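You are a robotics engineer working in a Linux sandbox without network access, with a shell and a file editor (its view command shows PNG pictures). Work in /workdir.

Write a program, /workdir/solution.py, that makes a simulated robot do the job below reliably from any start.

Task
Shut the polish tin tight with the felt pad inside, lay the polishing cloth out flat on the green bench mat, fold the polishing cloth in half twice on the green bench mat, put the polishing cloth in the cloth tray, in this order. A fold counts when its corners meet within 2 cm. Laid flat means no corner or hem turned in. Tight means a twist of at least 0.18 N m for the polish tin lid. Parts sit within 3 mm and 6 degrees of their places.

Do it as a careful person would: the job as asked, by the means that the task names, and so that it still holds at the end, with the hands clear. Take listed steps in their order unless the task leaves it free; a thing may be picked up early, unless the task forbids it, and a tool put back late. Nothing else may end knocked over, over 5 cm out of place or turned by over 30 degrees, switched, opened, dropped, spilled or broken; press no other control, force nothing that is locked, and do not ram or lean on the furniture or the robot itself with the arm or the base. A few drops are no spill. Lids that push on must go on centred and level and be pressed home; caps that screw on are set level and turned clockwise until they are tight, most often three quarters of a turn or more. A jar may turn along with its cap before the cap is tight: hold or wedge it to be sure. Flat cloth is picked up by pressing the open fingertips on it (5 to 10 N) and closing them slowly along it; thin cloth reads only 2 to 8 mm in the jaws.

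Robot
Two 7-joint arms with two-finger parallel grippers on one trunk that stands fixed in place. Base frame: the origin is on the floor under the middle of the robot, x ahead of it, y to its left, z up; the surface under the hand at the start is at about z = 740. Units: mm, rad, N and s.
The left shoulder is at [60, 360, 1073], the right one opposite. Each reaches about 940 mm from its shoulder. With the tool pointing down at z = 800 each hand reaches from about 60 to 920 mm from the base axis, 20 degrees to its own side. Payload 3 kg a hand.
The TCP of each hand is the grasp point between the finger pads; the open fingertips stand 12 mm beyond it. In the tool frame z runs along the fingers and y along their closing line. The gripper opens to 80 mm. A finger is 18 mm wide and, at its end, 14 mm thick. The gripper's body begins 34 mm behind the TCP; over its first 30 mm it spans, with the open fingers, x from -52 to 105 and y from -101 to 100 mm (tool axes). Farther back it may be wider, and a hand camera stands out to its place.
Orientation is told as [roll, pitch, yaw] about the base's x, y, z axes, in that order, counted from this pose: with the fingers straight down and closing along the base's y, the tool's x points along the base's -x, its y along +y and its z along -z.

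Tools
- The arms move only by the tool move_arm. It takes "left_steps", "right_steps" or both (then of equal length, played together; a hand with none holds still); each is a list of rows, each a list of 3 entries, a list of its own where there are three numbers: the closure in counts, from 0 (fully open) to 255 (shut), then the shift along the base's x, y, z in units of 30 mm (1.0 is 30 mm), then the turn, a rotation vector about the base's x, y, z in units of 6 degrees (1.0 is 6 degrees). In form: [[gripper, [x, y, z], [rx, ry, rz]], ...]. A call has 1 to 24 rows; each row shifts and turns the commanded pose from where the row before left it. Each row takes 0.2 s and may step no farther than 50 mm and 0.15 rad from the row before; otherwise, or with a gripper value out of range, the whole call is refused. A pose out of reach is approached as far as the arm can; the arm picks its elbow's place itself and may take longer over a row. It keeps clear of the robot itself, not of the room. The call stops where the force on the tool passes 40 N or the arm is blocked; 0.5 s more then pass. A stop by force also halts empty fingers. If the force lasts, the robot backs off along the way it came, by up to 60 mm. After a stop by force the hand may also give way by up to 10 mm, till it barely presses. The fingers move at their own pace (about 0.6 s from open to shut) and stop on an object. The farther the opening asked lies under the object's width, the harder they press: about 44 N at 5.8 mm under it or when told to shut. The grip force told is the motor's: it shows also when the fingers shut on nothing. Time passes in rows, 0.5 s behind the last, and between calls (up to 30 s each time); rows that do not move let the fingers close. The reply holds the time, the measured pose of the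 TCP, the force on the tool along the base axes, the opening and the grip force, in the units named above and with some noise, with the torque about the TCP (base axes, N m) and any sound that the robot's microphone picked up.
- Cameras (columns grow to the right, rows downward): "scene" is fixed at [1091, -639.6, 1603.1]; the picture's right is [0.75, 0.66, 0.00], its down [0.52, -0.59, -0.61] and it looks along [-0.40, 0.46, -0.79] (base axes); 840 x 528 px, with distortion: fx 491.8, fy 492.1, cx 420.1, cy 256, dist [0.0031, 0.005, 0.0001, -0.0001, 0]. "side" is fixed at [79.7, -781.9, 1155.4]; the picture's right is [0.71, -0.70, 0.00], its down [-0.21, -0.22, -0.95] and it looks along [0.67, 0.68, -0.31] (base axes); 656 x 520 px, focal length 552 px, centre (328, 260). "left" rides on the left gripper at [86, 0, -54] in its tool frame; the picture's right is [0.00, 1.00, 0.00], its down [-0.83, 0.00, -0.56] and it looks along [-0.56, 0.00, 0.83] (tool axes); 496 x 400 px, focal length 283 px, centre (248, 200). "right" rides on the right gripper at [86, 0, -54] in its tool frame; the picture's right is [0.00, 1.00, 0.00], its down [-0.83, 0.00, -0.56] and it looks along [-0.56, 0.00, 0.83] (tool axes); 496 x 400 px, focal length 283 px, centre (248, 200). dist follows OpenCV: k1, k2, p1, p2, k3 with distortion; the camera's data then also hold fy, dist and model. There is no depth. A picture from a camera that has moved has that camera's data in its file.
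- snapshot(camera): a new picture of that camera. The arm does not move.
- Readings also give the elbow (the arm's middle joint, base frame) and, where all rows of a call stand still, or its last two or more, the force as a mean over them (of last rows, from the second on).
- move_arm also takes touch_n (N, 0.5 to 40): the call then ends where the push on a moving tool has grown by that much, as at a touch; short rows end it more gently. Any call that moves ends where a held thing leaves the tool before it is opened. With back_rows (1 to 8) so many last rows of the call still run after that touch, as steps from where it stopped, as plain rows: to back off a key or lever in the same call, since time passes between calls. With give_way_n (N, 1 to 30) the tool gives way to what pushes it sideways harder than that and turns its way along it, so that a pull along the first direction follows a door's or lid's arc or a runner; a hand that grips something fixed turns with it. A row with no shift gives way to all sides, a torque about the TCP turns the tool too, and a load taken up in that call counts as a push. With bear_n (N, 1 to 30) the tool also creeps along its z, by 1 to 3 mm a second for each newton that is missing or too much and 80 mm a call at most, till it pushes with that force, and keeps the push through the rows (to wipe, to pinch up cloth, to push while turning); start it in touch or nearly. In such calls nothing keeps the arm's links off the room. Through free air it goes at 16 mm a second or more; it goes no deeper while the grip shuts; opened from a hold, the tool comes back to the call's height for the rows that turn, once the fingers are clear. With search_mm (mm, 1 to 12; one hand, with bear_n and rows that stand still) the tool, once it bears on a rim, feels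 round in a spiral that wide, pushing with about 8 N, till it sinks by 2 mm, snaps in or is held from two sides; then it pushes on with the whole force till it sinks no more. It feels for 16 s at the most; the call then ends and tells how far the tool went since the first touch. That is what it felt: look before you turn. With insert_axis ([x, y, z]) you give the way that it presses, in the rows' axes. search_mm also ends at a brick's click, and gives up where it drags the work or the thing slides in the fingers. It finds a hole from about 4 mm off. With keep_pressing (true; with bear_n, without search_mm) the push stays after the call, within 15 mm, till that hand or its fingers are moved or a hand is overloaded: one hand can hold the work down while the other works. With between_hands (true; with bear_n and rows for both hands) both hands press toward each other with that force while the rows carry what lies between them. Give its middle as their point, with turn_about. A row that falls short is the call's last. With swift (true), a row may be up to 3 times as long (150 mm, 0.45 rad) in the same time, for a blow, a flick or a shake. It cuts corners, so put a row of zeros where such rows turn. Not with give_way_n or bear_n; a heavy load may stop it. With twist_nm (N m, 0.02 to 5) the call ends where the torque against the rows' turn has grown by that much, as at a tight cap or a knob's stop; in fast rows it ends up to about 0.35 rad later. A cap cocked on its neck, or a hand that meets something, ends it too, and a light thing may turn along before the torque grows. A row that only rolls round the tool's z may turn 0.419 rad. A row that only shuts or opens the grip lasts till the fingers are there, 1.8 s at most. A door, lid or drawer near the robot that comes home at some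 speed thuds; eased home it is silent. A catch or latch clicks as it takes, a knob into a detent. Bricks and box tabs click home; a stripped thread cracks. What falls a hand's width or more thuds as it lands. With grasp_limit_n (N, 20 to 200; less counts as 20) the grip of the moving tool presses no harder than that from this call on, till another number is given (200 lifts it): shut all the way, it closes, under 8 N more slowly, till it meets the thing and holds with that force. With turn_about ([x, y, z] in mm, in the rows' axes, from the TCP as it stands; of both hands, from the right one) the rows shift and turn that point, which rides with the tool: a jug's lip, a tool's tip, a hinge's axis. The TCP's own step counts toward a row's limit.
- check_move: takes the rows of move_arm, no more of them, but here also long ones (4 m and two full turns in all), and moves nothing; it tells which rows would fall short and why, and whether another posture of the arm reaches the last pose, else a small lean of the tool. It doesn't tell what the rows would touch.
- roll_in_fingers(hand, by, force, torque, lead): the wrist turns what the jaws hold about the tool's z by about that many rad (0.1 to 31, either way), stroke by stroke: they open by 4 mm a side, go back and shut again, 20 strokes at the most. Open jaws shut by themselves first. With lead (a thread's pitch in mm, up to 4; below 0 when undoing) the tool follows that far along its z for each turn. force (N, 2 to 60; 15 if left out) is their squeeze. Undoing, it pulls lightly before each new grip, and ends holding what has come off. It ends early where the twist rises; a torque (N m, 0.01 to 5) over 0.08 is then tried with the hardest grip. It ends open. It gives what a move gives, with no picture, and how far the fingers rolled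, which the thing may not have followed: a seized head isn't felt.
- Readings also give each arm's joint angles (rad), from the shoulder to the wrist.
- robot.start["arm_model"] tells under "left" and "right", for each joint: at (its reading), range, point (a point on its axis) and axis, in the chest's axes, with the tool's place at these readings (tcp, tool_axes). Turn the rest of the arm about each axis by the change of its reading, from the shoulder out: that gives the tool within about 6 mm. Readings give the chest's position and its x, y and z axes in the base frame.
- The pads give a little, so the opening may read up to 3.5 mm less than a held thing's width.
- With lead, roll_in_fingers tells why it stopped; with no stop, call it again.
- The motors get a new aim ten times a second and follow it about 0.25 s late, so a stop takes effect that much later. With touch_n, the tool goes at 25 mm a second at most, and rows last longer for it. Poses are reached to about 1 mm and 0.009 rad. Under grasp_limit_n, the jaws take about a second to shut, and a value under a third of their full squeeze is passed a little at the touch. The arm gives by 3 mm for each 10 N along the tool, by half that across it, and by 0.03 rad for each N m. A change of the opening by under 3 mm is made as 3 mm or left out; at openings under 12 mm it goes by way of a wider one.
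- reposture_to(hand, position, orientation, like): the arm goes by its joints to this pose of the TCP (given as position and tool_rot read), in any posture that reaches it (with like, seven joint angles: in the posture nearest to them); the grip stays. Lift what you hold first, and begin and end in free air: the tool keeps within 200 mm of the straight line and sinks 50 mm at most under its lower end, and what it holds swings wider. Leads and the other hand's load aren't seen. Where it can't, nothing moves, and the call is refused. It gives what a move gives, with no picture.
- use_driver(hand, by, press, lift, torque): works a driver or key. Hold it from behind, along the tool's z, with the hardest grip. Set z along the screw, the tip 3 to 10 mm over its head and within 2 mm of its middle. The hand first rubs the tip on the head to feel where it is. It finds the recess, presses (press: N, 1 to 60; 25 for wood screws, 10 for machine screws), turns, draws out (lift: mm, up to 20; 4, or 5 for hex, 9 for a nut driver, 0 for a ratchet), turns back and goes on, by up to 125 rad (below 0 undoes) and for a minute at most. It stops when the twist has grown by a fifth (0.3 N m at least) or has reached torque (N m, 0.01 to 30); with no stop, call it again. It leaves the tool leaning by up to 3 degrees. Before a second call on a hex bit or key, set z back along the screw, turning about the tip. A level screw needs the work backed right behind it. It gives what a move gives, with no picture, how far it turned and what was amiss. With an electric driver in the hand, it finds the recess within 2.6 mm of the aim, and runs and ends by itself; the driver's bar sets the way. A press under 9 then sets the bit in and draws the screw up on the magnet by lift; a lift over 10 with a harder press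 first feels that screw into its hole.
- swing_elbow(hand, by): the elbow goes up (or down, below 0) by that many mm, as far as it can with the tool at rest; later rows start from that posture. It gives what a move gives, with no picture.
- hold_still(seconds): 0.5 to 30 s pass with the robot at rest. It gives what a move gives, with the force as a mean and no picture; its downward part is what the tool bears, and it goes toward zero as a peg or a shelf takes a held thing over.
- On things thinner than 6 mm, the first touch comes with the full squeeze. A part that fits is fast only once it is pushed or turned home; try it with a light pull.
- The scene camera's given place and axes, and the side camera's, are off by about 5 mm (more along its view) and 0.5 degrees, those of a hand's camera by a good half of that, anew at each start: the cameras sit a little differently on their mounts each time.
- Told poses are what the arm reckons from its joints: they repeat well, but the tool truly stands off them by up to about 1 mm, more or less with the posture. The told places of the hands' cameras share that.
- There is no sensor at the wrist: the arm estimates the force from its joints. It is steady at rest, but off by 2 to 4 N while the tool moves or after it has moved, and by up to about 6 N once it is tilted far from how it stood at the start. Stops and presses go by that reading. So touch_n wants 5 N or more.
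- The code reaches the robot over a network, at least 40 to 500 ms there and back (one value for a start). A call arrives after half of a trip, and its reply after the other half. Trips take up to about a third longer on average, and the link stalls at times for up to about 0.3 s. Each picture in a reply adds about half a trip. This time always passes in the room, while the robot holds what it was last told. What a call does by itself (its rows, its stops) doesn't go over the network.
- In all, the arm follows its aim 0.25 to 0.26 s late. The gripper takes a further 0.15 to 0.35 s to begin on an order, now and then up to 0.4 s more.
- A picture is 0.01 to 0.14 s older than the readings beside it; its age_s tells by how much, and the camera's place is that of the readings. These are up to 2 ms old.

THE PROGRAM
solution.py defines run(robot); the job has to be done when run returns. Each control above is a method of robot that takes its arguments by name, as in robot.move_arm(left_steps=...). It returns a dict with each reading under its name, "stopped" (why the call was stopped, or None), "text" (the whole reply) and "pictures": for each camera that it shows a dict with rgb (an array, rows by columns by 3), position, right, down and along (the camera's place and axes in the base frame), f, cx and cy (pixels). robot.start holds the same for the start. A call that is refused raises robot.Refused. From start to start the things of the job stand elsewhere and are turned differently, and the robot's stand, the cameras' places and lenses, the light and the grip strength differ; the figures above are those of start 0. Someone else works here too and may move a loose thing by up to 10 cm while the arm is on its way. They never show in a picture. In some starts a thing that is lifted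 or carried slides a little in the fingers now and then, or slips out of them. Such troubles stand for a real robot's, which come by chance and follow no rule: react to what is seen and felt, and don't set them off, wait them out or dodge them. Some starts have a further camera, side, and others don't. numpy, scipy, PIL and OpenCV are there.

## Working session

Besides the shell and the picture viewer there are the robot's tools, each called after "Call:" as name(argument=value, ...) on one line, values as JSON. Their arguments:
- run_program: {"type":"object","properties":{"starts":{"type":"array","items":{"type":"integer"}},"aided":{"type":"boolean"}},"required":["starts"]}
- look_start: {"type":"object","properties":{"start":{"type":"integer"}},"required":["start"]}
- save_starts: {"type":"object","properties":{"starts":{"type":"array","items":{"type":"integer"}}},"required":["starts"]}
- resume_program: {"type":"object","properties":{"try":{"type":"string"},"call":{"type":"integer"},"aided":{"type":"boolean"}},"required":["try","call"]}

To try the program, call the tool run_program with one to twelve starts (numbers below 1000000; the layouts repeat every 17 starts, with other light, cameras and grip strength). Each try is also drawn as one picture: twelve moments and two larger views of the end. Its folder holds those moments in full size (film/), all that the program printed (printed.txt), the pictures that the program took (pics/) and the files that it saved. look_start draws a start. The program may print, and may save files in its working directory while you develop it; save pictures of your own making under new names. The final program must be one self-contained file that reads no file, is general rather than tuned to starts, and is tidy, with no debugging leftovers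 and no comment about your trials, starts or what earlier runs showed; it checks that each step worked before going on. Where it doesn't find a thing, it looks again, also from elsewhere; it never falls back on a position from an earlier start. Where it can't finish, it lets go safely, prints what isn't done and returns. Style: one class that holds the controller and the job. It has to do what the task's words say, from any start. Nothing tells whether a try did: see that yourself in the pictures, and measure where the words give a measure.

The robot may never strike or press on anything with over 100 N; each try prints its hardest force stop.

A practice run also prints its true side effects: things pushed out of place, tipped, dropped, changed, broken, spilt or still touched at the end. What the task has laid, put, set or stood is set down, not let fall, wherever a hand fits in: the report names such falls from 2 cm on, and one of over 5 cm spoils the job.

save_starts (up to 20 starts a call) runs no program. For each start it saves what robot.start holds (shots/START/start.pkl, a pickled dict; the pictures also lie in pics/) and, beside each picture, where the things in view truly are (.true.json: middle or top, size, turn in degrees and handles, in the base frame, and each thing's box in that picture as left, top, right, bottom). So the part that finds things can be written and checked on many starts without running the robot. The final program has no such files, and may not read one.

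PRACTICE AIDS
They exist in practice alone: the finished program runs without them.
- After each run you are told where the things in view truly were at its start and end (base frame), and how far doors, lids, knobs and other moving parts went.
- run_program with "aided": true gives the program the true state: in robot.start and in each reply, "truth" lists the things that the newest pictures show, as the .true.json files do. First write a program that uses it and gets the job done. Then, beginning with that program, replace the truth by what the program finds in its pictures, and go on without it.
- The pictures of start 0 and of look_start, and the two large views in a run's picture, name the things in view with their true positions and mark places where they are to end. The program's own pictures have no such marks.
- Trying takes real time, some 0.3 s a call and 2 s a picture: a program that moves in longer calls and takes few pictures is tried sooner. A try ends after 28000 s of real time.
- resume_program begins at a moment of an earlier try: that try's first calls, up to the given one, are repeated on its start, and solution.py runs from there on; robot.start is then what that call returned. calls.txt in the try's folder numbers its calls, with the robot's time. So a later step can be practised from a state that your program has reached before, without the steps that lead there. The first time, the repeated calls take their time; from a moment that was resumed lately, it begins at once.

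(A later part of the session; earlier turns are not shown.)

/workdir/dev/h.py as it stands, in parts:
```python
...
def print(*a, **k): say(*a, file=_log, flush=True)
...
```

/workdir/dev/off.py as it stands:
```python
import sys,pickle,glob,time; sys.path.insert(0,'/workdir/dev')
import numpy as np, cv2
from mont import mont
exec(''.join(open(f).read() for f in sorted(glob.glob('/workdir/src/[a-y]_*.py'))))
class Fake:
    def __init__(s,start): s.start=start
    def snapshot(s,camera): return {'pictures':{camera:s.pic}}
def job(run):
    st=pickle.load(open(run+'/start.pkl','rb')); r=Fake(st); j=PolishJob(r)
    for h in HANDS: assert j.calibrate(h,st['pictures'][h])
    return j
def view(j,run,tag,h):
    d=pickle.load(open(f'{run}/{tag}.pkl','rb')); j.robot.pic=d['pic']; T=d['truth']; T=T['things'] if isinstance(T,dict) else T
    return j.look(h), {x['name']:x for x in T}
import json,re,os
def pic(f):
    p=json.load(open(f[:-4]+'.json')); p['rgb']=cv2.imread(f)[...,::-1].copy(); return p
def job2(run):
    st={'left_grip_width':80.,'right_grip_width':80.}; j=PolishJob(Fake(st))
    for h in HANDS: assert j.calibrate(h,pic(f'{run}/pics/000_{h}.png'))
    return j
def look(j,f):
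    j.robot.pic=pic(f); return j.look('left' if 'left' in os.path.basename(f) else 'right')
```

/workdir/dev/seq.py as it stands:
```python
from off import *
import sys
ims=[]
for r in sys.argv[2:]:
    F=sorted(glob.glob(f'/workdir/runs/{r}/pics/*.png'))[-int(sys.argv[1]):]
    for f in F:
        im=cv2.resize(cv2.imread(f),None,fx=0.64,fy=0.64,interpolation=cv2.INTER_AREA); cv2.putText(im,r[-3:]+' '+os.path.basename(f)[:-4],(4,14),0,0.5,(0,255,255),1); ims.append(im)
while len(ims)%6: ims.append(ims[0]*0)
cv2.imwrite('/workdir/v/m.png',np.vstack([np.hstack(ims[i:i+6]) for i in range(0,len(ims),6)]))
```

Call:
run_program(starts=[226,227,228,229,230,231,232,233,234,235,236,237])

```text
start 226: the program ran to its end; ended at 531 s after 288 calls; force stops 0; side effects: none; picture: runs/191_start226/film.png
truly, at the start (base frame, mm): polish tin middle [634.0, 258.0, 760.0], turned -80.0 degrees; felt pad middle [857.0, 350.0, 746.0], turned -60.0 degrees; polish tin lid middle [848.0, 232.0, 746.0], turned -92.0 degrees; polishing cloth middle [765.0, -29.0, 759.0], its own corners [[660.0, 30.0, 745.0], [696.0, -147.0, 745.0], [853.0, -96.0, 745.0], [822.0, 88.0, 745.0]], 33% lying open; green bench mat top [765.0, -50.0, 744.0], turned -90.0 degrees; cloth tray top [765.0, -415.0, 744.0], turned -90.0 degrees; cloth tray middle [765.0, -415.0, 755.0], turned -90.0 degrees
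truly, at the end (base frame, mm): polish tin middle [649.0, 257.0, 760.0], turned -88.0 degrees; felt pad middle [651.0, 257.0, 773.0], turned -67.0 degrees; polish tin lid middle [649.0, 257.0, 776.0], turned -110.0 degrees; polishing cloth middle [760.0, -415.0, 750.0], its own corners [[680.0, -334.0, 751.0], [678.0, -329.0, 746.0], [684.0, -328.0, 747.0], [699.0, -330.0, 749.0]], 26% lying open; green bench mat top [765.0, -50.0, 744.0], turned -90.0 degrees; cloth tray top [765.0, -415.0, 744.0], turned -90.0 degrees; cloth tray middle [765.0, -415.0, 755.0], turned -90.0 degrees

start 227: the program ran to its end; ended at 354 s after 195 calls; force stops 2, the hardest at 40 N; side effects: none; picture: runs/191_start227/film.png
truly, at the start (base frame, mm): polish tin middle [665.0, 236.0, 760.0], turned -109.0 degrees; felt pad middle [769.0, 316.0, 746.0], turned -82.0 degrees; polish tin lid middle [804.0, 225.0, 746.0], turned -89.0 degrees; polishing cloth middle [765.0, -29.0, 759.0], its own corners [[660.0, 30.0, 745.0], [696.0, -147.0, 745.0], [853.0, -97.0, 745.0], [822.0, 87.0, 745.0]], 33% lying open; green bench mat top [765.0, -50.0, 744.0], turned -90.0 degrees; cloth tray top [765.0, -415.0, 744.0], turned -90.0 degrees; cloth tray middle [765.0, -415.0, 755.0], turned -90.0 degrees
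truly, at the end (base frame, mm): polish tin middle [683.0, 231.0, 760.0], turned -129.0 degrees; felt pad middle [683.0, 231.0, 773.0], turned -102.0 degrees; polish tin lid middle [683.0, 231.0, 776.0], turned -115.0 degrees; polishing cloth middle [764.0, -414.0, 750.0], its own corners [[693.0, -323.0, 750.0], [691.0, -326.0, 746.0], [700.0, -323.0, 746.0], [699.0, -322.0, 748.0]], 26% lying open; green bench mat top [765.0, -50.0, 744.0], turned -90.0 degrees; cloth tray top [765.0, -415.0, 744.0], turned -90.0 degrees; cloth tray middle [765.0, -415.0, 755.0], turned -90.0 degrees

start 228: the program ran to its end; ended at 402 s after 212 calls; force stops 1, the hardest at 40 N; side effects: none; picture: runs/191_start228/film.png
truly, at the start (base frame, mm): polish tin middle [677.0, 254.0, 760.0], turned -60.0 degrees; felt pad middle [742.0, 377.0, 746.0], turned -62.0 degrees; polish tin lid middle [825.0, 229.0, 746.0], turned -93.0 degrees; polishing cloth middle [765.0, -29.0, 759.0], its own corners [[660.0, 30.0, 745.0], [696.0, -147.0, 745.0], [853.0, -96.0, 745.0], [822.0, 88.0, 745.0]], 33% lying open; green bench mat top [765.0, -50.0, 744.0], turned -90.0 degrees; cloth tray top [765.0, -415.0, 744.0], turned -90.0 degrees
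truly, at the end (base frame, mm): polish tin middle [692.0, 257.0, 760.0], turned -67.0 degrees; felt pad middle [693.0, 257.0, 773.0], turned -68.0 degrees; polish tin lid middle [692.0, 257.0, 776.0], turned -108.0 degrees; polishing cloth middle [761.0, -415.0, 749.0], its own corners [[683.0, -331.0, 750.0], [674.0, -340.0, 746.0], [689.0, -328.0, 746.0], [693.0, -328.0, 748.0]], 27% lying open; green bench mat top [765.0, -50.0, 744.0], turned -90.0 degrees; cloth tray top [765.0, -415.0, 744.0], turned -90.0 degrees; cloth tray middle [765.0, -415.0, 755.0], turned -90.0 degrees

start 229: the program ran to its end; ended at 465 s after 226 calls; force stops 0; side effects: none; picture: runs/191_start229/film.png
truly, at the start (base frame, mm): polish tin middle [643.0, 227.0, 760.0], turned -96.0 degrees; felt pad middle [763.0, 354.0, 746.0], turned -60.0 degrees; polish tin lid middle [762.0, 238.0, 746.0], turned -73.0 degrees; polishing cloth middle [765.0, -29.0, 759.0], its own corners [[660.0, 30.0, 745.0], [696.0, -147.0, 745.0], [853.0, -96.0, 745.0], [822.0, 88.0, 745.0]], 33% lying open; green bench mat top [765.0, -50.0, 744.0], turned -90.0 degrees; cloth tray top [765.0, -415.0, 744.0], turned -90.0 degrees
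truly, at the end (base frame, mm): polish tin middle [660.0, 224.0, 760.0], turned -114.0 degrees; felt pad middle [662.0, 223.0, 773.0], turned -78.0 degrees; polish tin lid middle [660.0, 224.0, 776.0], turned -98.0 degrees; polishing cloth middle [760.0, -415.0, 750.0], its own corners [[681.0, -330.0, 750.0], [676.0, -334.0, 746.0], [687.0, -331.0, 747.0], [691.0, -330.0, 748.0]], 26% lying open; green bench mat top [765.0, -50.0, 744.0], turned -90.0 degrees; cloth tray top [765.0, -415.0, 744.0], turned -90.0 degrees; cloth tray middle [765.0, -415.0, 755.0], turned -90.0 degrees

start 230: the program ran to its end; ended at 448 s after 239 calls; force stops 1, the hardest at 40 N; side effects: none; picture: runs/191_start230/film.png
truly, at the start (base frame, mm): polish tin middle [662.0, 237.0, 760.0], turned -115.0 degrees; felt pad middle [740.0, 241.0, 746.0], turned -95.0 degrees; polish tin lid middle [840.0, 257.0, 746.0], turned -87.0 degrees; polishing cloth middle [765.0, -29.0, 759.0], its own corners [[660.0, 30.0, 745.0], [696.0, -147.0, 745.0], [853.0, -97.0, 745.0], [822.0, 87.0, 745.0]], 33% lying open; green bench mat top [765.0, -50.0, 744.0], turned -90.0 degrees; cloth tray top [765.0, -415.0, 744.0], turned -90.0 degrees
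truly, at the end (base frame, mm): polish tin middle [677.0, 233.0, 760.0], turned -136.0 degrees; felt pad middle [677.0, 232.0, 773.0], turned -116.0 degrees; polish tin lid middle [677.0, 233.0, 776.0], turned -111.0 degrees; polishing cloth middle [761.0, -414.0, 750.0], its own corners [[682.0, -336.0, 750.0], [677.0, -335.0, 745.0], [685.0, -331.0, 747.0], [686.0, -331.0, 748.0]], 26% lying open; green bench mat top [765.0, -50.0, 744.0], turned -90.0 degrees; cloth tray top [765.0, -415.0, 744.0], turned -90.0 degrees; cloth tray middle [765.0, -415.0, 755.0], turned -90.0 degrees

start 231: the program ran to its end; ended at 483 s after 250 calls; force stops 1, the hardest at 40 N; side effects: none; picture: runs/191_start231/film.png
truly, at the start (base frame, mm): polish tin middle [641.0, 261.0, 760.0], turned -126.0 degrees; felt pad middle [688.0, 371.0, 746.0], turned -117.0 degrees; polish tin lid middle [797.0, 219.0, 746.0], turned -83.0 degrees; polishing cloth middle [765.0, -29.0, 759.0], its own corners [[660.0, 30.0, 745.0], [696.0, -147.0, 745.0], [853.0, -97.0, 745.0], [822.0, 87.0, 745.0]], 33% lying open; green bench mat top [765.0, -50.0, 744.0], turned -90.0 degrees; cloth tray top [765.0, -415.0, 744.0], turned -90.0 degrees; cloth tray middle [765.0, -415.0, 755.0], turned -90.0 degrees
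truly, at the end (base frame, mm): polish tin middle [657.0, 255.0, 760.0], turned 153.0 degrees; felt pad middle [657.0, 253.0, 773.0], turned 161.0 degrees; polish tin lid middle [657.0, 255.0, 776.0], turned -173.0 degrees; polishing cloth middle [759.0, -416.0, 750.0], its own corners [[678.0, -333.0, 750.0], [675.0, -337.0, 746.0], [687.0, -333.0, 747.0], [684.0, -331.0, 748.0]], 25% lying open; green bench mat top [765.0, -50.0, 744.0], turned -90.0 degrees; cloth tray top [765.0, -415.0, 744.0], turned -90.0 degrees; cloth tray middle [765.0, -415.0, 755.0], turned -90.0 degrees

start 232: the program ran to its end; ended at 469 s after 251 calls; force stops 0; side effects: none; picture: runs/191_start232/film.png
truly, at the start (base frame, mm): polish tin middle [745.0, 230.0, 760.0], turned -119.0 degrees; felt pad middle [833.0, 360.0, 746.0], turned -63.0 degrees; polish tin lid middle [849.0, 232.0, 746.0], turned -77.0 degrees; polishing cloth middle [765.0, -29.0, 759.0], its own corners [[660.0, 30.0, 745.0], [696.0, -147.0, 745.0], [853.0, -96.0, 745.0], [822.0, 88.0, 745.0]], 33% lying open; green bench mat top [765.0, -50.0, 744.0], turned -90.0 degrees; cloth tray top [765.0, -415.0, 744.0], turned -90.0 degrees; cloth tray middle [765.0, -415.0, 755.0], turned -90.0 degrees
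truly, at the end (base frame, mm): polish tin middle [760.0, 225.0, 760.0], turned -138.0 degrees; felt pad middle [761.0, 223.0, 773.0], turned -82.0 degrees; polish tin lid middle [760.0, 225.0, 776.0], turned -105.0 degrees; polishing cloth middle [765.0, -420.0, 750.0], its own corners [[692.0, -329.0, 750.0], [697.0, -330.0, 745.0], [705.0, -330.0, 747.0], [698.0, -328.0, 748.0]], 26% lying open; green bench mat top [765.0, -50.0, 744.0], turned -90.0 degrees; cloth tray top [765.0, -415.0, 744.0], turned -90.0 degrees; cloth tray middle [765.0, -415.0, 755.0], turned -90.0 degrees

start 233: the program ran to its end; ended at 429 s after 245 calls; force stops 1, the hardest at 40 N; side effects: none; picture: runs/191_start233/film.png
truly, at the start (base frame, mm): polish tin middle [654.0, 242.0, 760.0], turned -108.0 degrees; felt pad middle [735.0, 303.0, 746.0], turned -108.0 degrees; polish tin lid middle [850.0, 252.0, 746.0], turned -105.0 degrees; polishing cloth middle [765.0, -29.0, 759.0], its own corners [[660.0, 30.0, 745.0], [696.0, -147.0, 745.0], [853.0, -96.0, 745.0], [822.0, 88.0, 745.0]], 33% lying open; green bench mat top [765.0, -50.0, 744.0], turned -90.0 degrees; cloth tray top [765.0, -415.0, 744.0], turned -90.0 degrees
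truly, at the end (base frame, mm): polish tin middle [670.0, 239.0, 760.0], turned -113.0 degrees; felt pad middle [672.0, 239.0, 773.0], turned -114.0 degrees; polish tin lid middle [670.0, 239.0, 776.0], turned -118.0 degrees; polishing cloth middle [763.0, -413.0, 749.0], its own corners [[679.0, -331.0, 750.0], [682.0, -336.0, 746.0], [688.0, -332.0, 747.0], [685.0, -330.0, 748.0]], 26% lying open; green bench mat top [765.0, -50.0, 744.0], turned -90.0 degrees; cloth tray top [765.0, -415.0, 744.0], turned -90.0 degrees; cloth tray middle [765.0, -415.0, 755.0], turned -90.0 degrees

start 234: the program ran to its end; ended at 413 s after 232 calls; force stops 1, the hardest at 40 N; side effects: none; picture: runs/191_start234/film.png
truly, at the start (base frame, mm): polish tin middle [729.0, 239.0, 760.0], turned -95.0 degrees; felt pad middle [846.0, 340.0, 746.0], turned -59.0 degrees; polish tin lid middle [824.0, 233.0, 746.0], turned -81.0 degrees; polishing cloth middle [765.0, -29.0, 759.0], its own corners [[660.0, 30.0, 745.0], [696.0, -147.0, 745.0], [853.0, -96.0, 745.0], [822.0, 88.0, 745.0]], 33% lying open; green bench mat top [765.0, -50.0, 744.0], turned -90.0 degrees; cloth tray top [765.0, -415.0, 744.0], turned -90.0 degrees; cloth tray middle [765.0, -415.0, 755.0], turned -90.0 degrees
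truly, at the end (base frame, mm): polish tin middle [742.0, 236.0, 760.0], turned -113.0 degrees; felt pad middle [743.0, 235.0, 773.0], turned -76.0 degrees; polish tin lid middle [742.0, 236.0, 776.0], turned -106.0 degrees; polishing cloth middle [761.0, -413.0, 749.0], its own corners [[680.0, -332.0, 750.0], [677.0, -337.0, 746.0], [686.0, -332.0, 746.0], [680.0, -328.0, 748.0]], 26% lying open; green bench mat top [765.0, -50.0, 744.0], turned -90.0 degrees; cloth tray top [765.0, -415.0, 744.0], turned -90.0 degrees; cloth tray middle [765.0, -415.0, 755.0], turned -90.0 degrees

start 235: the program ran to its end; ended at 461 s after 259 calls; force stops 0; side effects: none; picture: runs/191_start235/film.png
truly, at the start (base frame, mm): polish tin middle [645.0, 238.0, 760.0], turned -65.0 degrees; felt pad middle [679.0, 353.0, 746.0], turned -54.0 degrees; polish tin lid middle [832.0, 255.0, 746.0], turned -79.0 degrees; polishing cloth middle [765.0, -29.0, 759.0], its own corners [[660.0, 30.0, 745.0], [696.0, -147.0, 745.0], [853.0, -96.0, 745.0], [822.0, 88.0, 745.0]], 33% lying open; green bench mat top [765.0, -50.0, 744.0], turned -90.0 degrees; cloth tray top [765.0, -415.0, 744.0], turned -90.0 degrees; cloth tray middle [765.0, -415.0, 755.0], turned -90.0 degrees
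truly, at the end (base frame, mm): polish tin middle [662.0, 235.0, 760.0], turned -78.0 degrees; felt pad middle [664.0, 235.0, 773.0], turned -69.0 degrees; polish tin lid middle [662.0, 235.0, 776.0], turned -101.0 degrees; polishing cloth middle [766.0, -414.0, 750.0], its own corners [[701.0, -321.0, 750.0], [700.0, -321.0, 746.0], [710.0, -318.0, 746.0], [705.0, -318.0, 749.0]], 26% lying open; green bench mat top [765.0, -50.0, 744.0], turned -90.0 degrees; cloth tray top [765.0, -415.0, 744.0], turned -90.0 degrees; cloth tray middle [765.0, -415.0, 755.0], turned -90.0 degrees

start 236: the program ran to its end; ended at 492 s after 246 calls; force stops 0; side effects: none; picture: runs/191_start236/film.png
truly, at the start (base frame, mm): polish tin middle [726.0, 248.0, 760.0], turned -79.0 degrees; felt pad middle [793.0, 366.0, 746.0], turned -71.0 degrees; polish tin lid middle [855.0, 244.0, 746.0], turned -110.0 degrees; polishing cloth middle [765.0, -29.0, 759.0], its own corners [[660.0, 30.0, 745.0], [696.0, -147.0, 745.0], [853.0, -97.0, 745.0], [822.0, 87.0, 745.0]], 33% lying open; green bench mat top [765.0, -50.0, 744.0], turned -90.0 degrees; cloth tray top [765.0, -415.0, 744.0], turned -90.0 degrees; cloth tray middle [765.0, -415.0, 755.0], turned -90.0 degrees
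truly, at the end (base frame, mm): polish tin middle [733.0, 240.0, 760.0], turned -110.0 degrees; felt pad middle [732.0, 241.0, 773.0], turned -102.0 degrees; polish tin lid middle [733.0, 240.0, 776.0], turned -143.0 degrees; polishing cloth middle [767.0, -418.0, 750.0], its own corners [[681.0, -338.0, 751.0], [668.0, -344.0, 746.0], [694.0, -341.0, 747.0], [697.0, -334.0, 748.0]], 25% lying open; green bench mat top [765.0, -50.0, 744.0], turned -90.0 degrees; cloth tray top [765.0, -415.0, 744.0], turned -90.0 degrees; cloth tray middle [765.0, -415.0, 755.0], turned -90.0 degrees

start 237: the program ran to its end; ended at 378 s after 215 calls; force stops 1, the hardest at 40 N; side effects: none; picture: runs/191_start237/film.png
truly, at the start (base frame, mm): polish tin middle [697.0, 284.0, 760.0], turned -88.0 degrees; felt pad middle [760.0, 357.0, 746.0], turned -83.0 degrees; polish tin lid middle [804.0, 240.0, 746.0], turned -113.0 degrees; polishing cloth middle [765.0, -29.0, 759.0], its own corners [[660.0, 30.0, 745.0], [696.0, -147.0, 745.0], [853.0, -97.0, 745.0], [822.0, 87.0, 745.0]], 33% lying open; green bench mat top [765.0, -50.0, 744.0], turned -90.0 degrees; cloth tray top [765.0, -415.0, 744.0], turned -90.0 degrees; cloth tray middle [765.0, -415.0, 755.0], turned -90.0 degrees
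truly, at the end (base frame, mm): polish tin middle [716.0, 282.0, 760.0], turned -118.0 degrees; felt pad middle [717.0, 282.0, 773.0], turned -114.0 degrees; polish tin lid middle [716.0, 282.0, 776.0], turned -151.0 degrees; polishing cloth middle [762.0, -416.0, 750.0], its own corners [[679.0, -330.0, 749.0], [687.0, -333.0, 746.0], [698.0, -331.0, 747.0], [684.0, -329.0, 748.0]], 25% lying open; green bench mat top [765.0, -50.0, 744.0], turned -90.0 degrees; cloth tray top [765.0, -415.0, 744.0], turned -90.0 degrees; cloth tray middle [765.0, -415.0, 755.0], turned -90.0 degrees
```

```bash
cd /workdir; cp solution.py fallback_191.py; python - <<'E'
import numpy as np, itertools
R={226:[[680,-334,751],[678,-329,746],[684,-328,747],[699,-330,749]],
227:[[693,-323,750],[691,-326,746],[700,-323,746],[699,-322,748]],
228:[[683,-331,750],[674,-340,746],[689,-328,746],[693,-328,748]],
229:[[681,-330,750],[676,-334,746],[687,-331,747],[691,-330,748]],
230:[[682,-336,750],[677,-335,745],[685,-331,747],[686,-331,748]],
231:[[678,-333,750],[675,-337,746],[687,-333,747],[684,-331,748]],
232:[[692,-329,750],[697,-330,745],[705,-330,747],[698,-328,748]],
233:[[679,-331,750],[682,-336,746],[688,-332,747],[685,-330,748]],
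234:[[680,-332,750],[677,-337,746],[686,-332,746],[680,-328,748]],
235:[[701,-321,750],[700,-321,746],[710,-318,746],[705,-318,749]],
236:[[681,-338,751],[668,-344,746],[694,-341,747],[697,-334,748]],
237:[[679,-330,749],[687,-333,746],[698,-331,747],[684,-329,748]]}
for k,P in R.items():
    P=np.array(P,float); d=lambda i,j: np.linalg.norm(P[i]-P[j])
    print(k, round(max(d(i,j) for i,j in itertools.combinations(range(4),2)),1), 'AD %.1f BC %.1f | AB %.1f DC %.1f | AC %.1f BD %.1f'%(d(0,3),d(1,2),d(0,1),d(3,2),d(0,2),d(1,3)))
E
for r in runs/191_*; do echo $r "$(cat $r/printed.txt | head -5)"; done; python dev/flat.py 191; cp v/m.png v/flat191.png; cd dev; python seq.py 12 191_start226 191_start228 191_start236
```

```text
226 21.2 AD 19.5 BC 6.2 | AB 7.3 DC 15.3 | AC 8.2 BD 21.2
227 9.5 AD 6.4 BC 9.5 | AB 5.4 DC 2.4 | AC 8.1 BD 9.2
228 22.6 AD 10.6 BC 19.2 | AB 13.3 DC 4.5 | AC 7.8 BD 22.6
229 15.7 AD 10.2 BC 11.4 | AB 7.5 DC 4.2 | AC 6.8 BD 15.7
230 10.3 AD 6.7 BC 9.2 | AB 7.1 DC 1.4 | AC 6.6 BD 10.3
231 12.7 AD 6.6 BC 12.7 | AB 6.4 DC 3.7 | AC 9.5 BD 11.0
232 13.4 AD 6.4 BC 8.2 | AB 7.1 DC 7.3 | AC 13.4 BD 3.7
233 9.5 AD 6.4 BC 7.3 | AB 7.1 DC 3.7 | AC 9.5 BD 7.0
234 10.3 AD 4.5 BC 10.3 | AB 7.1 DC 7.5 | AC 7.2 BD 9.7
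235 10.4 AD 5.1 BC 10.4 | AB 4.1 DC 5.8 | AC 10.3 BD 6.6
236 30.7 AD 16.8 BC 26.2 | AB 15.2 DC 7.7 | AC 13.9 BD 30.7
237 19.1 AD 5.2 BC 11.2 | AB 9.1 DC 14.2 | AC 19.1 BD 5.4
runs/191_start226 
runs/191_start227 
runs/191_start228 
runs/191_start229 
runs/191_start230 
runs/191_start231 
runs/191_start232 
runs/191_start233 
runs/191_start234 
runs/191_start235 
runs/191_start236 
runs/191_start237 
```

View /workdir/v/m.png

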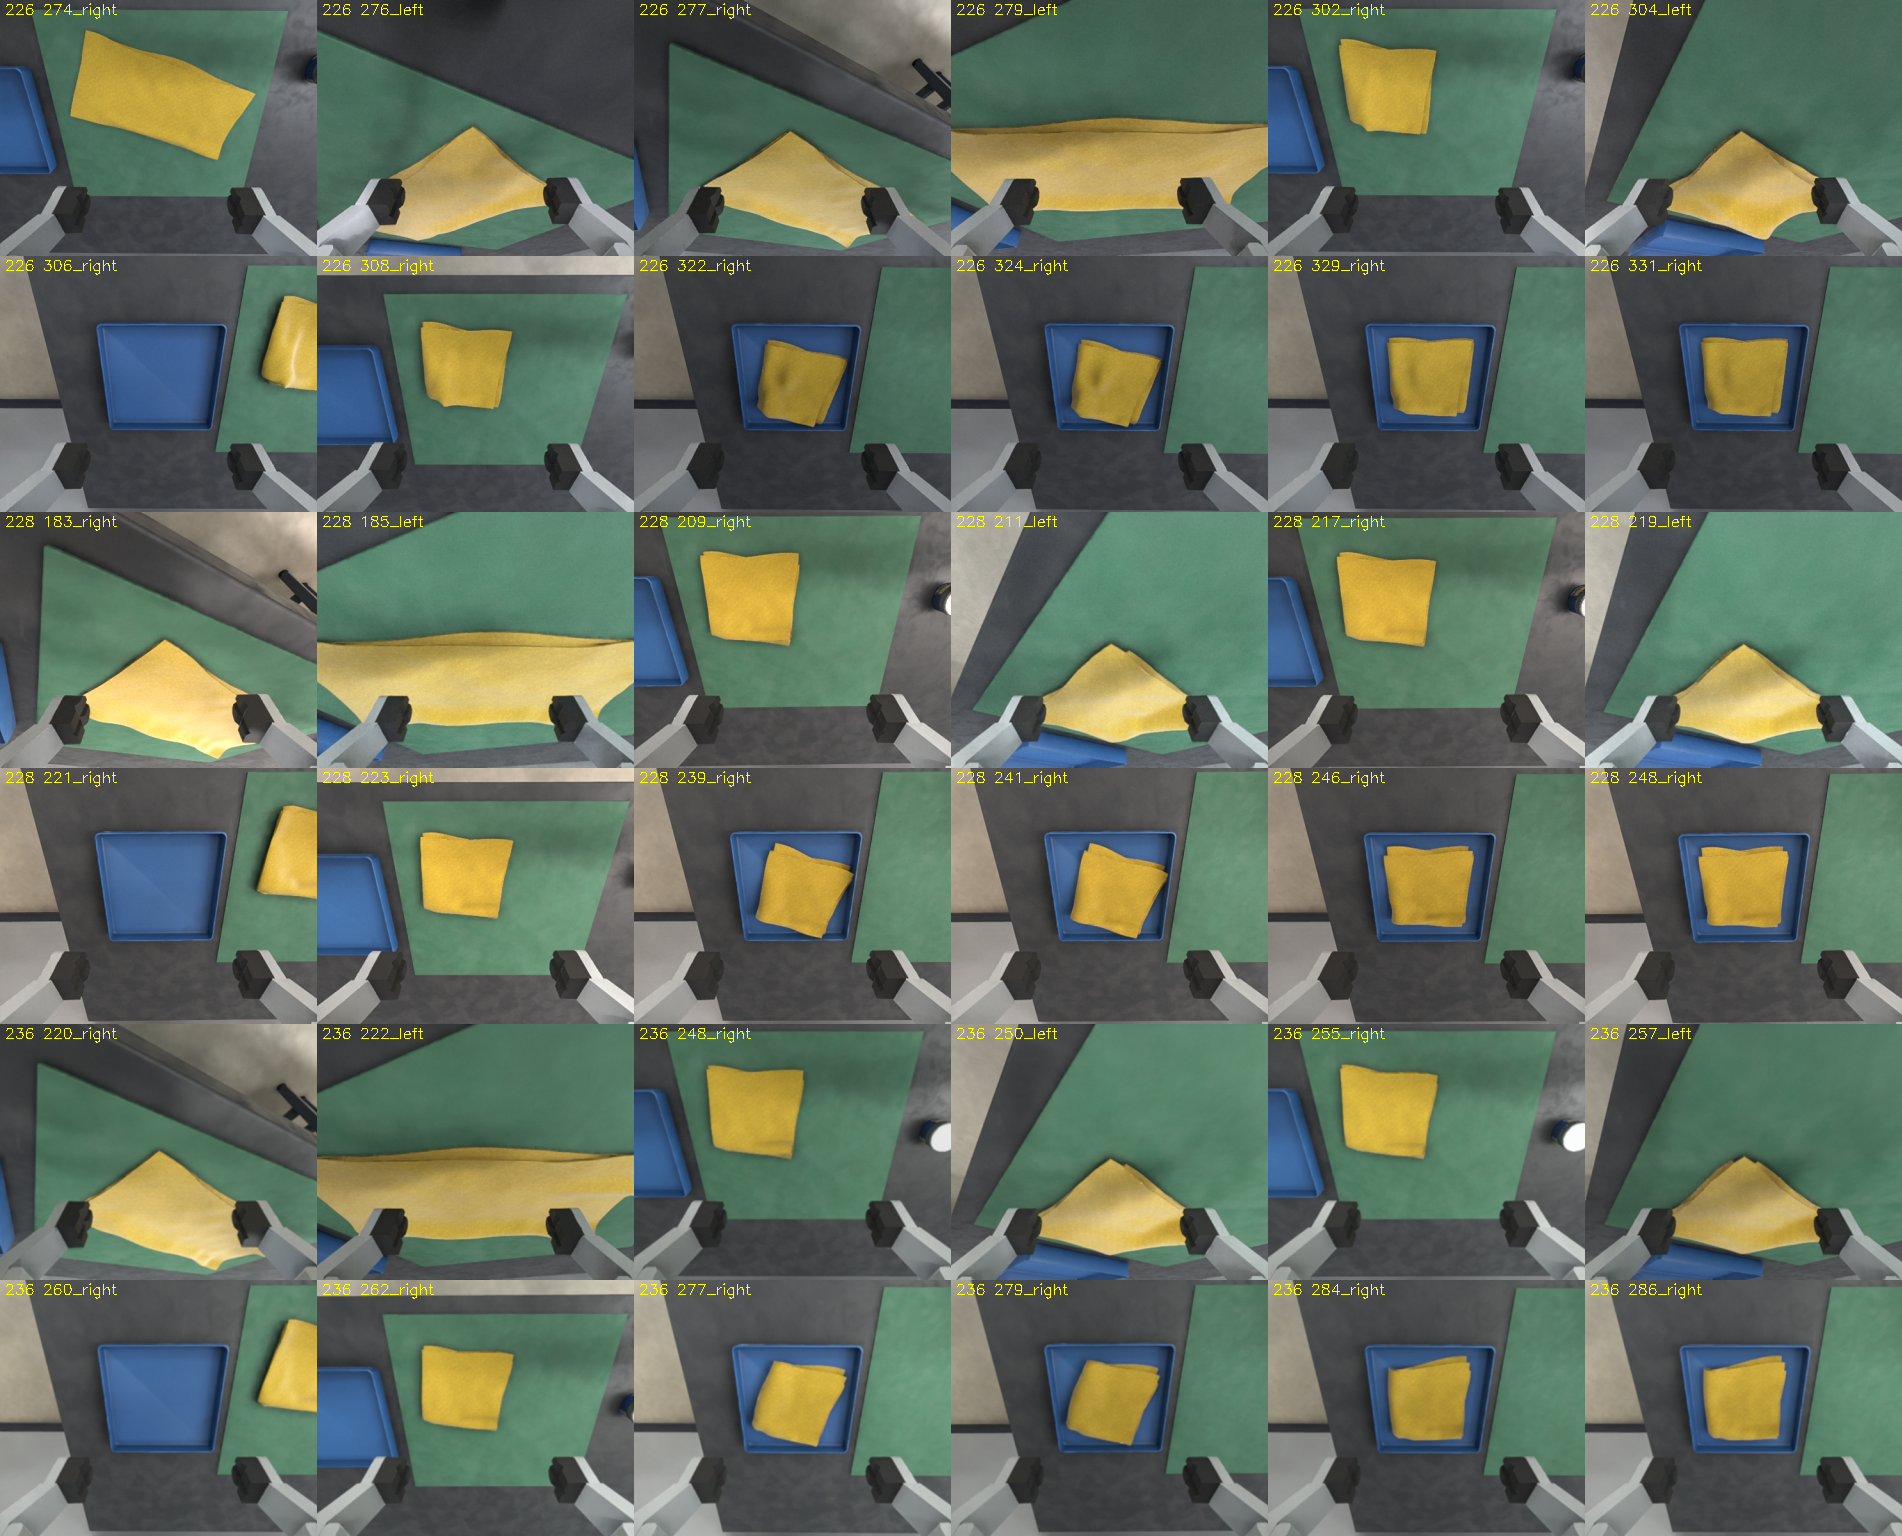

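View /workdir/v/flat191.png

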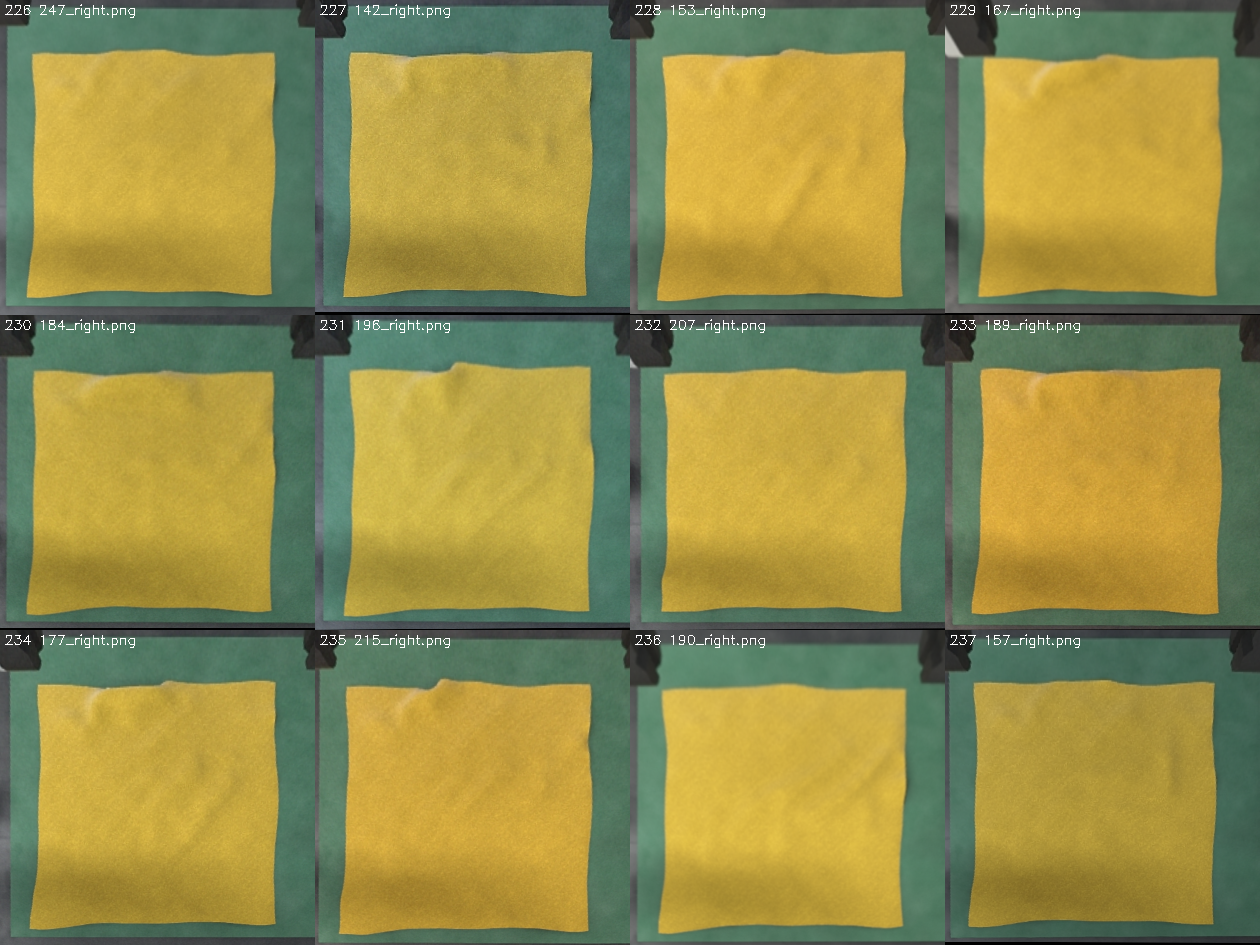

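Call:
run_program(starts=[238,239,240,241,242,243,244,245,246,247])

```text
start 238: the program ran to its end; ended at 390 s after 198 calls; force stops 0; side effects: none; picture: runs/192_start238/film.png
truly, at the start (base frame, mm): polish tin middle [674.0, 251.0, 760.0], turned -78.0 degrees; felt pad middle [795.0, 379.0, 746.0], turned -65.0 degrees; polish tin lid middle [816.0, 240.0, 746.0], turned -101.0 degrees; polishing cloth middle [765.0, -29.0, 759.0], its own corners [[660.0, 30.0, 745.0], [696.0, -147.0, 745.0], [853.0, -96.0, 745.0], [822.0, 88.0, 745.0]], 33% lying open; green bench mat top [765.0, -50.0, 744.0], turned -90.0 degrees; cloth tray top [765.0, -415.0, 744.0], turned -90.0 degrees; cloth tray middle [765.0, -415.0, 755.0], turned -90.0 degrees
truly, at the end (base frame, mm): polish tin middle [694.0, 248.0, 760.0], turned -91.0 degrees; felt pad middle [695.0, 246.0, 773.0], turned -78.0 degrees; polish tin lid middle [694.0, 248.0, 776.0], turned -121.0 degrees; polishing cloth middle [762.0, -416.0, 750.0], its own corners [[678.0, -330.0, 750.0], [685.0, -338.0, 746.0], [692.0, -336.0, 746.0], [681.0, -332.0, 748.0]], 25% lying open; green bench mat top [765.0, -50.0, 744.0], turned -90.0 degrees; cloth tray top [765.0, -415.0, 744.0], turned -90.0 degrees; cloth tray middle [765.0, -415.0, 755.0], turned -90.0 degrees

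start 239: the program ran to its end; ended at 359 s after 207 calls; force stops 0; side effects: none; picture: runs/192_start239/film.png
truly, at the start (base frame, mm): polish tin middle [687.0, 235.0, 760.0], turned -112.0 degrees; felt pad middle [807.0, 321.0, 746.0], turned -122.0 degrees; polish tin lid middle [805.0, 237.0, 746.0], turned -76.0 degrees; polishing cloth middle [765.0, -29.0, 759.0], its own corners [[660.0, 30.0, 745.0], [696.0, -147.0, 745.0], [853.0, -97.0, 745.0], [822.0, 87.0, 745.0]], 33% lying open; green bench mat top [765.0, -50.0, 744.0], turned -90.0 degrees; cloth tray top [765.0, -415.0, 744.0], turned -90.0 degrees; cloth tray middle [765.0, -415.0, 755.0], turned -90.0 degrees
truly, at the end (base frame, mm): polish tin middle [704.0, 230.0, 760.0], turned -134.0 degrees; felt pad middle [704.0, 230.0, 773.0], turned -145.0 degrees; polish tin lid middle [704.0, 230.0, 776.0], turned -105.0 degrees; polishing cloth middle [760.0, -414.0, 750.0], its own corners [[682.0, -333.0, 750.0], [672.0, -334.0, 746.0], [683.0, -331.0, 747.0], [684.0, -333.0, 748.0]], 26% lying open; green bench mat top [765.0, -50.0, 744.0], turned -90.0 degrees; cloth tray top [765.0, -415.0, 744.0], turned -90.0 degrees; cloth tray middle [765.0, -415.0, 755.0], turned -90.0 degrees

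start 240: the program ran to its end; ended at 533 s after 245 calls; force stops 0; side effects: none; picture: runs/192_start240/film.png
truly, at the start (base frame, mm): polish tin middle [633.0, 240.0, 760.0], turned -107.0 degrees; felt pad middle [719.0, 247.0, 746.0], turned -114.0 degrees; polish tin lid middle [827.0, 230.0, 746.0], turned -102.0 degrees; polishing cloth middle [765.0, -29.0, 759.0], its own corners [[660.0, 30.0, 745.0], [696.0, -147.0, 745.0], [853.0, -97.0, 745.0], [822.0, 87.0, 745.0]], 33% lying open; green bench mat top [765.0, -50.0, 744.0], turned -90.0 degrees; cloth tray top [765.0, -415.0, 744.0], turned -90.0 degrees
truly, at the end (base frame, mm): polish tin middle [646.0, 233.0, 760.0], turned -136.0 degrees; felt pad middle [645.0, 231.0, 773.0], turned -143.0 degrees; polish tin lid middle [646.0, 233.0, 776.0], turned -138.0 degrees; polishing cloth middle [760.0, -415.0, 750.0], its own corners [[681.0, -331.0, 750.0], [677.0, -332.0, 746.0], [688.0, -330.0, 746.0], [686.0, -331.0, 748.0]], 25% lying open; green bench mat top [765.0, -50.0, 744.0], turned -90.0 degrees; cloth tray top [765.0, -415.0, 744.0], turned -90.0 degrees; cloth tray middle [765.0, -415.0, 755.0], turned -90.0 degrees

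start 241: the program ran to its end; ended at 457 s after 239 calls; force stops 2, the hardest at 40 N; side effects: none; picture: runs/192_start241/film.png
truly, at the start (base frame, mm): polish tin middle [674.0, 214.0, 760.0], turned -89.0 degrees; felt pad middle [747.0, 285.0, 746.0], turned -83.0 degrees; polish tin lid middle [827.0, 219.0, 746.0], turned -91.0 degrees; polishing cloth middle [765.0, -29.0, 759.0], its own corners [[660.0, 30.0, 745.0], [696.0, -147.0, 745.0], [853.0, -96.0, 745.0], [822.0, 88.0, 745.0]], 33% lying open; green bench mat top [765.0, -50.0, 744.0], turned -90.0 degrees; cloth tray top [765.0, -415.0, 744.0], turned -90.0 degrees
truly, at the end (base frame, mm): polish tin middle [690.0, 207.0, 760.0], turned -124.0 degrees; felt pad middle [690.0, 207.0, 773.0], turned -117.0 degrees; polish tin lid middle [690.0, 207.0, 776.0], turned -134.0 degrees; polishing cloth middle [762.0, -417.0, 749.0], its own corners [[683.0, -330.0, 750.0], [680.0, -335.0, 746.0], [693.0, -334.0, 747.0], [683.0, -332.0, 748.0]], 25% lying open; green bench mat top [765.0, -50.0, 744.0], turned -90.0 degrees; cloth tray top [765.0, -415.0, 744.0], turned -90.0 degrees; cloth tray middle [765.0, -415.0, 755.0], turned -90.0 degrees

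start 242: the program ran to its end; ended at 376 s after 210 calls; force stops 0; side effects: none; picture: runs/192_start242/film.png
truly, at the start (base frame, mm): polish tin middle [658.0, 248.0, 760.0], turned -102.0 degrees; felt pad middle [732.0, 352.0, 746.0], turned -63.0 degrees; polish tin lid middle [756.0, 230.0, 746.0], turned -118.0 degrees; polishing cloth middle [765.0, -29.0, 759.0], its own corners [[660.0, 30.0, 745.0], [696.0, -147.0, 745.0], [853.0, -96.0, 745.0], [822.0, 88.0, 745.0]], 33% lying open; green bench mat top [765.0, -50.0, 744.0], turned -90.0 degrees; cloth tray top [765.0, -415.0, 744.0], turned -90.0 degrees; cloth tray middle [765.0, -415.0, 755.0], turned -90.0 degrees
truly, at the end (base frame, mm): polish tin middle [675.0, 243.0, 760.0], turned -132.0 degrees; felt pad middle [675.0, 243.0, 773.0], turned -90.0 degrees; polish tin lid middle [675.0, 243.0, 776.0], turned -156.0 degrees; polishing cloth middle [767.0, -425.0, 750.0], its own corners [[689.0, -340.0, 751.0], [691.0, -338.0, 745.0], [701.0, -335.0, 747.0], [706.0, -330.0, 750.0]], 26% lying open; green bench mat top [765.0, -50.0, 744.0], turned -90.0 degrees; cloth tray top [765.0, -415.0, 744.0], turned -90.0 degrees; cloth tray middle [765.0, -415.0, 755.0], turned -90.0 degrees

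start 243: the program ran to its end; ended at 424 s after 233 calls; force stops 1, the hardest at 40 N; side effects: none; picture: runs/192_start243/film.png
truly, at the start (base frame, mm): polish tin middle [634.0, 258.0, 760.0], turned -80.0 degrees; felt pad middle [857.0, 349.0, 746.0], turned -60.0 degrees; polish tin lid middle [849.0, 231.0, 746.0], turned -92.0 degrees; polishing cloth middle [765.0, -29.0, 759.0], its own corners [[660.0, 30.0, 745.0], [696.0, -147.0, 745.0], [853.0, -97.0, 745.0], [822.0, 87.0, 745.0]], 33% lying open; green bench mat top [765.0, -50.0, 744.0], turned -90.0 degrees; cloth tray top [765.0, -415.0, 744.0], turned -90.0 degrees; cloth tray middle [765.0, -415.0, 755.0], turned -90.0 degrees
truly, at the end (base frame, mm): polish tin middle [650.0, 261.0, 760.0], turned -90.0 degrees; felt pad middle [651.0, 259.0, 773.0], turned -69.0 degrees; polish tin lid middle [650.0, 261.0, 776.0], turned -108.0 degrees; polishing cloth middle [768.0, -415.0, 749.0], its own corners [[696.0, -321.0, 750.0], [698.0, -324.0, 746.0], [712.0, -322.0, 747.0], [705.0, -319.0, 748.0]], 26% lying open; green bench mat top [765.0, -50.0, 744.0], turned -90.0 degrees; cloth tray top [765.0, -415.0, 744.0], turned -90.0 degrees; cloth tray middle [765.0, -415.0, 755.0], turned -90.0 degrees

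start 244: the program ran to its end; ended at 386 s after 199 calls; force stops 1, the hardest at 40 N; side effects: none; picture: runs/192_start244/film.png
truly, at the start (base frame, mm): polish tin middle [665.0, 236.0, 760.0], turned -109.0 degrees; felt pad middle [769.0, 316.0, 746.0], turned -82.0 degrees; polish tin lid middle [804.0, 225.0, 746.0], turned -89.0 degrees; polishing cloth middle [765.0, -29.0, 759.0], its own corners [[660.0, 30.0, 745.0], [696.0, -147.0, 745.0], [853.0, -97.0, 745.0], [822.0, 87.0, 745.0]], 33% lying open; green bench mat top [765.0, -50.0, 744.0], turned -90.0 degrees; cloth tray top [765.0, -415.0, 744.0], turned -90.0 degrees; cloth tray middle [765.0, -415.0, 755.0], turned -90.0 degrees
truly, at the end (base frame, mm): polish tin middle [684.0, 229.0, 760.0], turned -141.0 degrees; felt pad middle [683.0, 229.0, 773.0], turned -114.0 degrees; polish tin lid middle [684.0, 229.0, 776.0], turned -126.0 degrees; polishing cloth middle [768.0, -420.0, 750.0], its own corners [[699.0, -319.0, 750.0], [703.0, -325.0, 746.0], [715.0, -325.0, 747.0], [712.0, -321.0, 748.0]], 26% lying open; green bench mat top [765.0, -50.0, 744.0], turned -90.0 degrees; cloth tray top [765.0, -415.0, 744.0], turned -90.0 degrees; cloth tray middle [765.0, -415.0, 755.0], turned -90.0 degrees

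start 245: the program ran to its end; ended at 419 s after 224 calls; force stops 0; side effects: none; picture: runs/192_start245/film.png
truly, at the start (base frame, mm): polish tin middle [677.0, 253.0, 760.0], turned -60.0 degrees; felt pad middle [742.0, 377.0, 746.0], turned -62.0 degrees; polish tin lid middle [825.0, 229.0, 746.0], turned -93.0 degrees; polishing cloth middle [765.0, -29.0, 759.0], its own corners [[660.0, 30.0, 745.0], [696.0, -147.0, 745.0], [853.0, -97.0, 745.0], [822.0, 87.0, 745.0]], 33% lying open; green bench mat top [765.0, -50.0, 744.0], turned -90.0 degrees; cloth tray top [765.0, -415.0, 744.0], turned -90.0 degrees
truly, at the end (base frame, mm): polish tin middle [695.0, 249.0, 760.0], turned -99.0 degrees; felt pad middle [697.0, 247.0, 773.0], turned -100.0 degrees; polish tin lid middle [695.0, 249.0, 776.0], turned -139.0 degrees; polishing cloth middle [759.0, -416.0, 750.0], its own corners [[683.0, -332.0, 750.0], [675.0, -333.0, 745.0], [686.0, -331.0, 746.0], [689.0, -331.0, 749.0]], 26% lying open; green bench mat top [765.0, -50.0, 744.0], turned -90.0 degrees; cloth tray top [765.0, -415.0, 744.0], turned -90.0 degrees; cloth tray middle [765.0, -415.0, 755.0], turned -90.0 degrees

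start 246: the program ran to its end; ended at 404 s after 236 calls; force stops 1, the hardest at 40 N; side effects: none; picture: runs/192_start246/film.png
truly, at the start (base frame, mm): polish tin middle [643.0, 227.0, 760.0], turned -96.0 degrees; felt pad middle [763.0, 354.0, 746.0], turned -60.0 degrees; polish tin lid middle [762.0, 238.0, 746.0], turned -73.0 degrees; polishing cloth middle [765.0, -29.0, 759.0], its own corners [[660.0, 30.0, 745.0], [696.0, -147.0, 745.0], [853.0, -96.0, 745.0], [822.0, 88.0, 745.0]], 33% lying open; green bench mat top [765.0, -50.0, 744.0], turned -90.0 degrees; cloth tray top [765.0, -415.0, 744.0], turned -90.0 degrees; cloth tray middle [765.0, -415.0, 755.0], turned -90.0 degrees
truly, at the end (base frame, mm): polish tin middle [660.0, 226.0, 760.0], turned -115.0 degrees; felt pad middle [661.0, 224.0, 773.0], turned -79.0 degrees; polish tin lid middle [660.0, 226.0, 776.0], turned -99.0 degrees; polishing cloth middle [769.0, -410.0, 750.0], its own corners [[702.0, -317.0, 751.0], [701.0, -319.0, 745.0], [722.0, -308.0, 745.0], [719.0, -307.0, 747.0]], 27% lying open; green bench mat top [765.0, -50.0, 744.0], turned -90.0 degrees; cloth tray top [765.0, -415.0, 744.0], turned -90.0 degrees; cloth tray middle [765.0, -415.0, 755.0], turned -90.0 degrees

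start 247: the program ran to its end; ended at 868 s after 454 calls; force stops 11, the hardest at 40 N; side effects: none; picture: runs/192_start247/film.png
truly, at the start (base frame, mm): polish tin middle [662.0, 237.0, 760.0], turned -115.0 degrees; felt pad middle [740.0, 241.0, 746.0], turned -95.0 degrees; polish tin lid middle [840.0, 257.0, 746.0], turned -87.0 degrees; polishing cloth middle [765.0, -29.0, 759.0], its own corners [[660.0, 30.0, 745.0], [696.0, -147.0, 745.0], [853.0, -96.0, 745.0], [822.0, 88.0, 745.0]], 33% lying open; green bench mat top [765.0, -50.0, 744.0], turned -90.0 degrees; cloth tray top [765.0, -415.0, 744.0], turned -90.0 degrees; cloth tray middle [765.0, -415.0, 755.0], turned -90.0 degrees
truly, at the end (base frame, mm): polish tin middle [680.0, 222.0, 760.0], turned 167.0 degrees; felt pad middle [679.0, 222.0, 773.0], turned -174.0 degrees; polish tin lid middle [680.0, 222.0, 776.0], turned -180.0 degrees; polishing cloth middle [761.0, -413.0, 749.0], its own corners [[677.0, -331.0, 750.0], [679.0, -337.0, 746.0], [686.0, -332.0, 747.0], [683.0, -331.0, 748.0]], 26% lying open; green bench mat top [765.0, -50.0, 744.0], turned -90.0 degrees; cloth tray top [765.0, -415.0, 744.0], turned -90.0 degrees; cloth tray middle [765.0, -415.0, 755.0], turned -90.0 degrees
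```

```bash
cd /workdir; cmp solution.py runs/192_start247/solution.py && echo same; python - <<'E'
import numpy as np, itertools
R={238:[[678,-330,750],[685,-338,746],[692,-336,746],[681,-332,748]],
239:[[682,-333,750],[672,-334,746],[683,-331,747],[684,-333,748]],
240:[[681,-331,750],[677,-332,746],[688,-330,746],[686,-331,748]],
241:[[683,-330,750],[680,-335,746],[693,-334,747],[683,-332,748]],
242:[[689,-340,751],[691,-338,745],[701,-335,747],[706,-330,750]],
243:[[696,-321,750],[698,-324,746],[712,-322,747],[705,-319,748]],
244:[[699,-319,750],[703,-325,746],[715,-325,747],[712,-321,748]],
245:[[683,-332,750],[675,-333,745],[686,-331,746],[689,-331,749]],
246:[[702,-317,751],[701,-319,745],[722,-308,745],[719,-307,747]],
247:[[677,-331,750],[679,-337,746],[686,-332,747],[683,-331,748]]}
for k,P in R.items():
    P=np.array(P,float); print(k, round(max(np.linalg.norm(a-b) for a,b in itertools.combinations(P,2)),1))
E
cat runs/192_*/printed.txt | head; timeout 20 python dev/flat.py 192
```

```text
same
238 15.7
239 12.2
240 11.2
241 13.1
242 19.7
243 16.3
244 17.3
245 14.7
246 23.7
247 9.5
```

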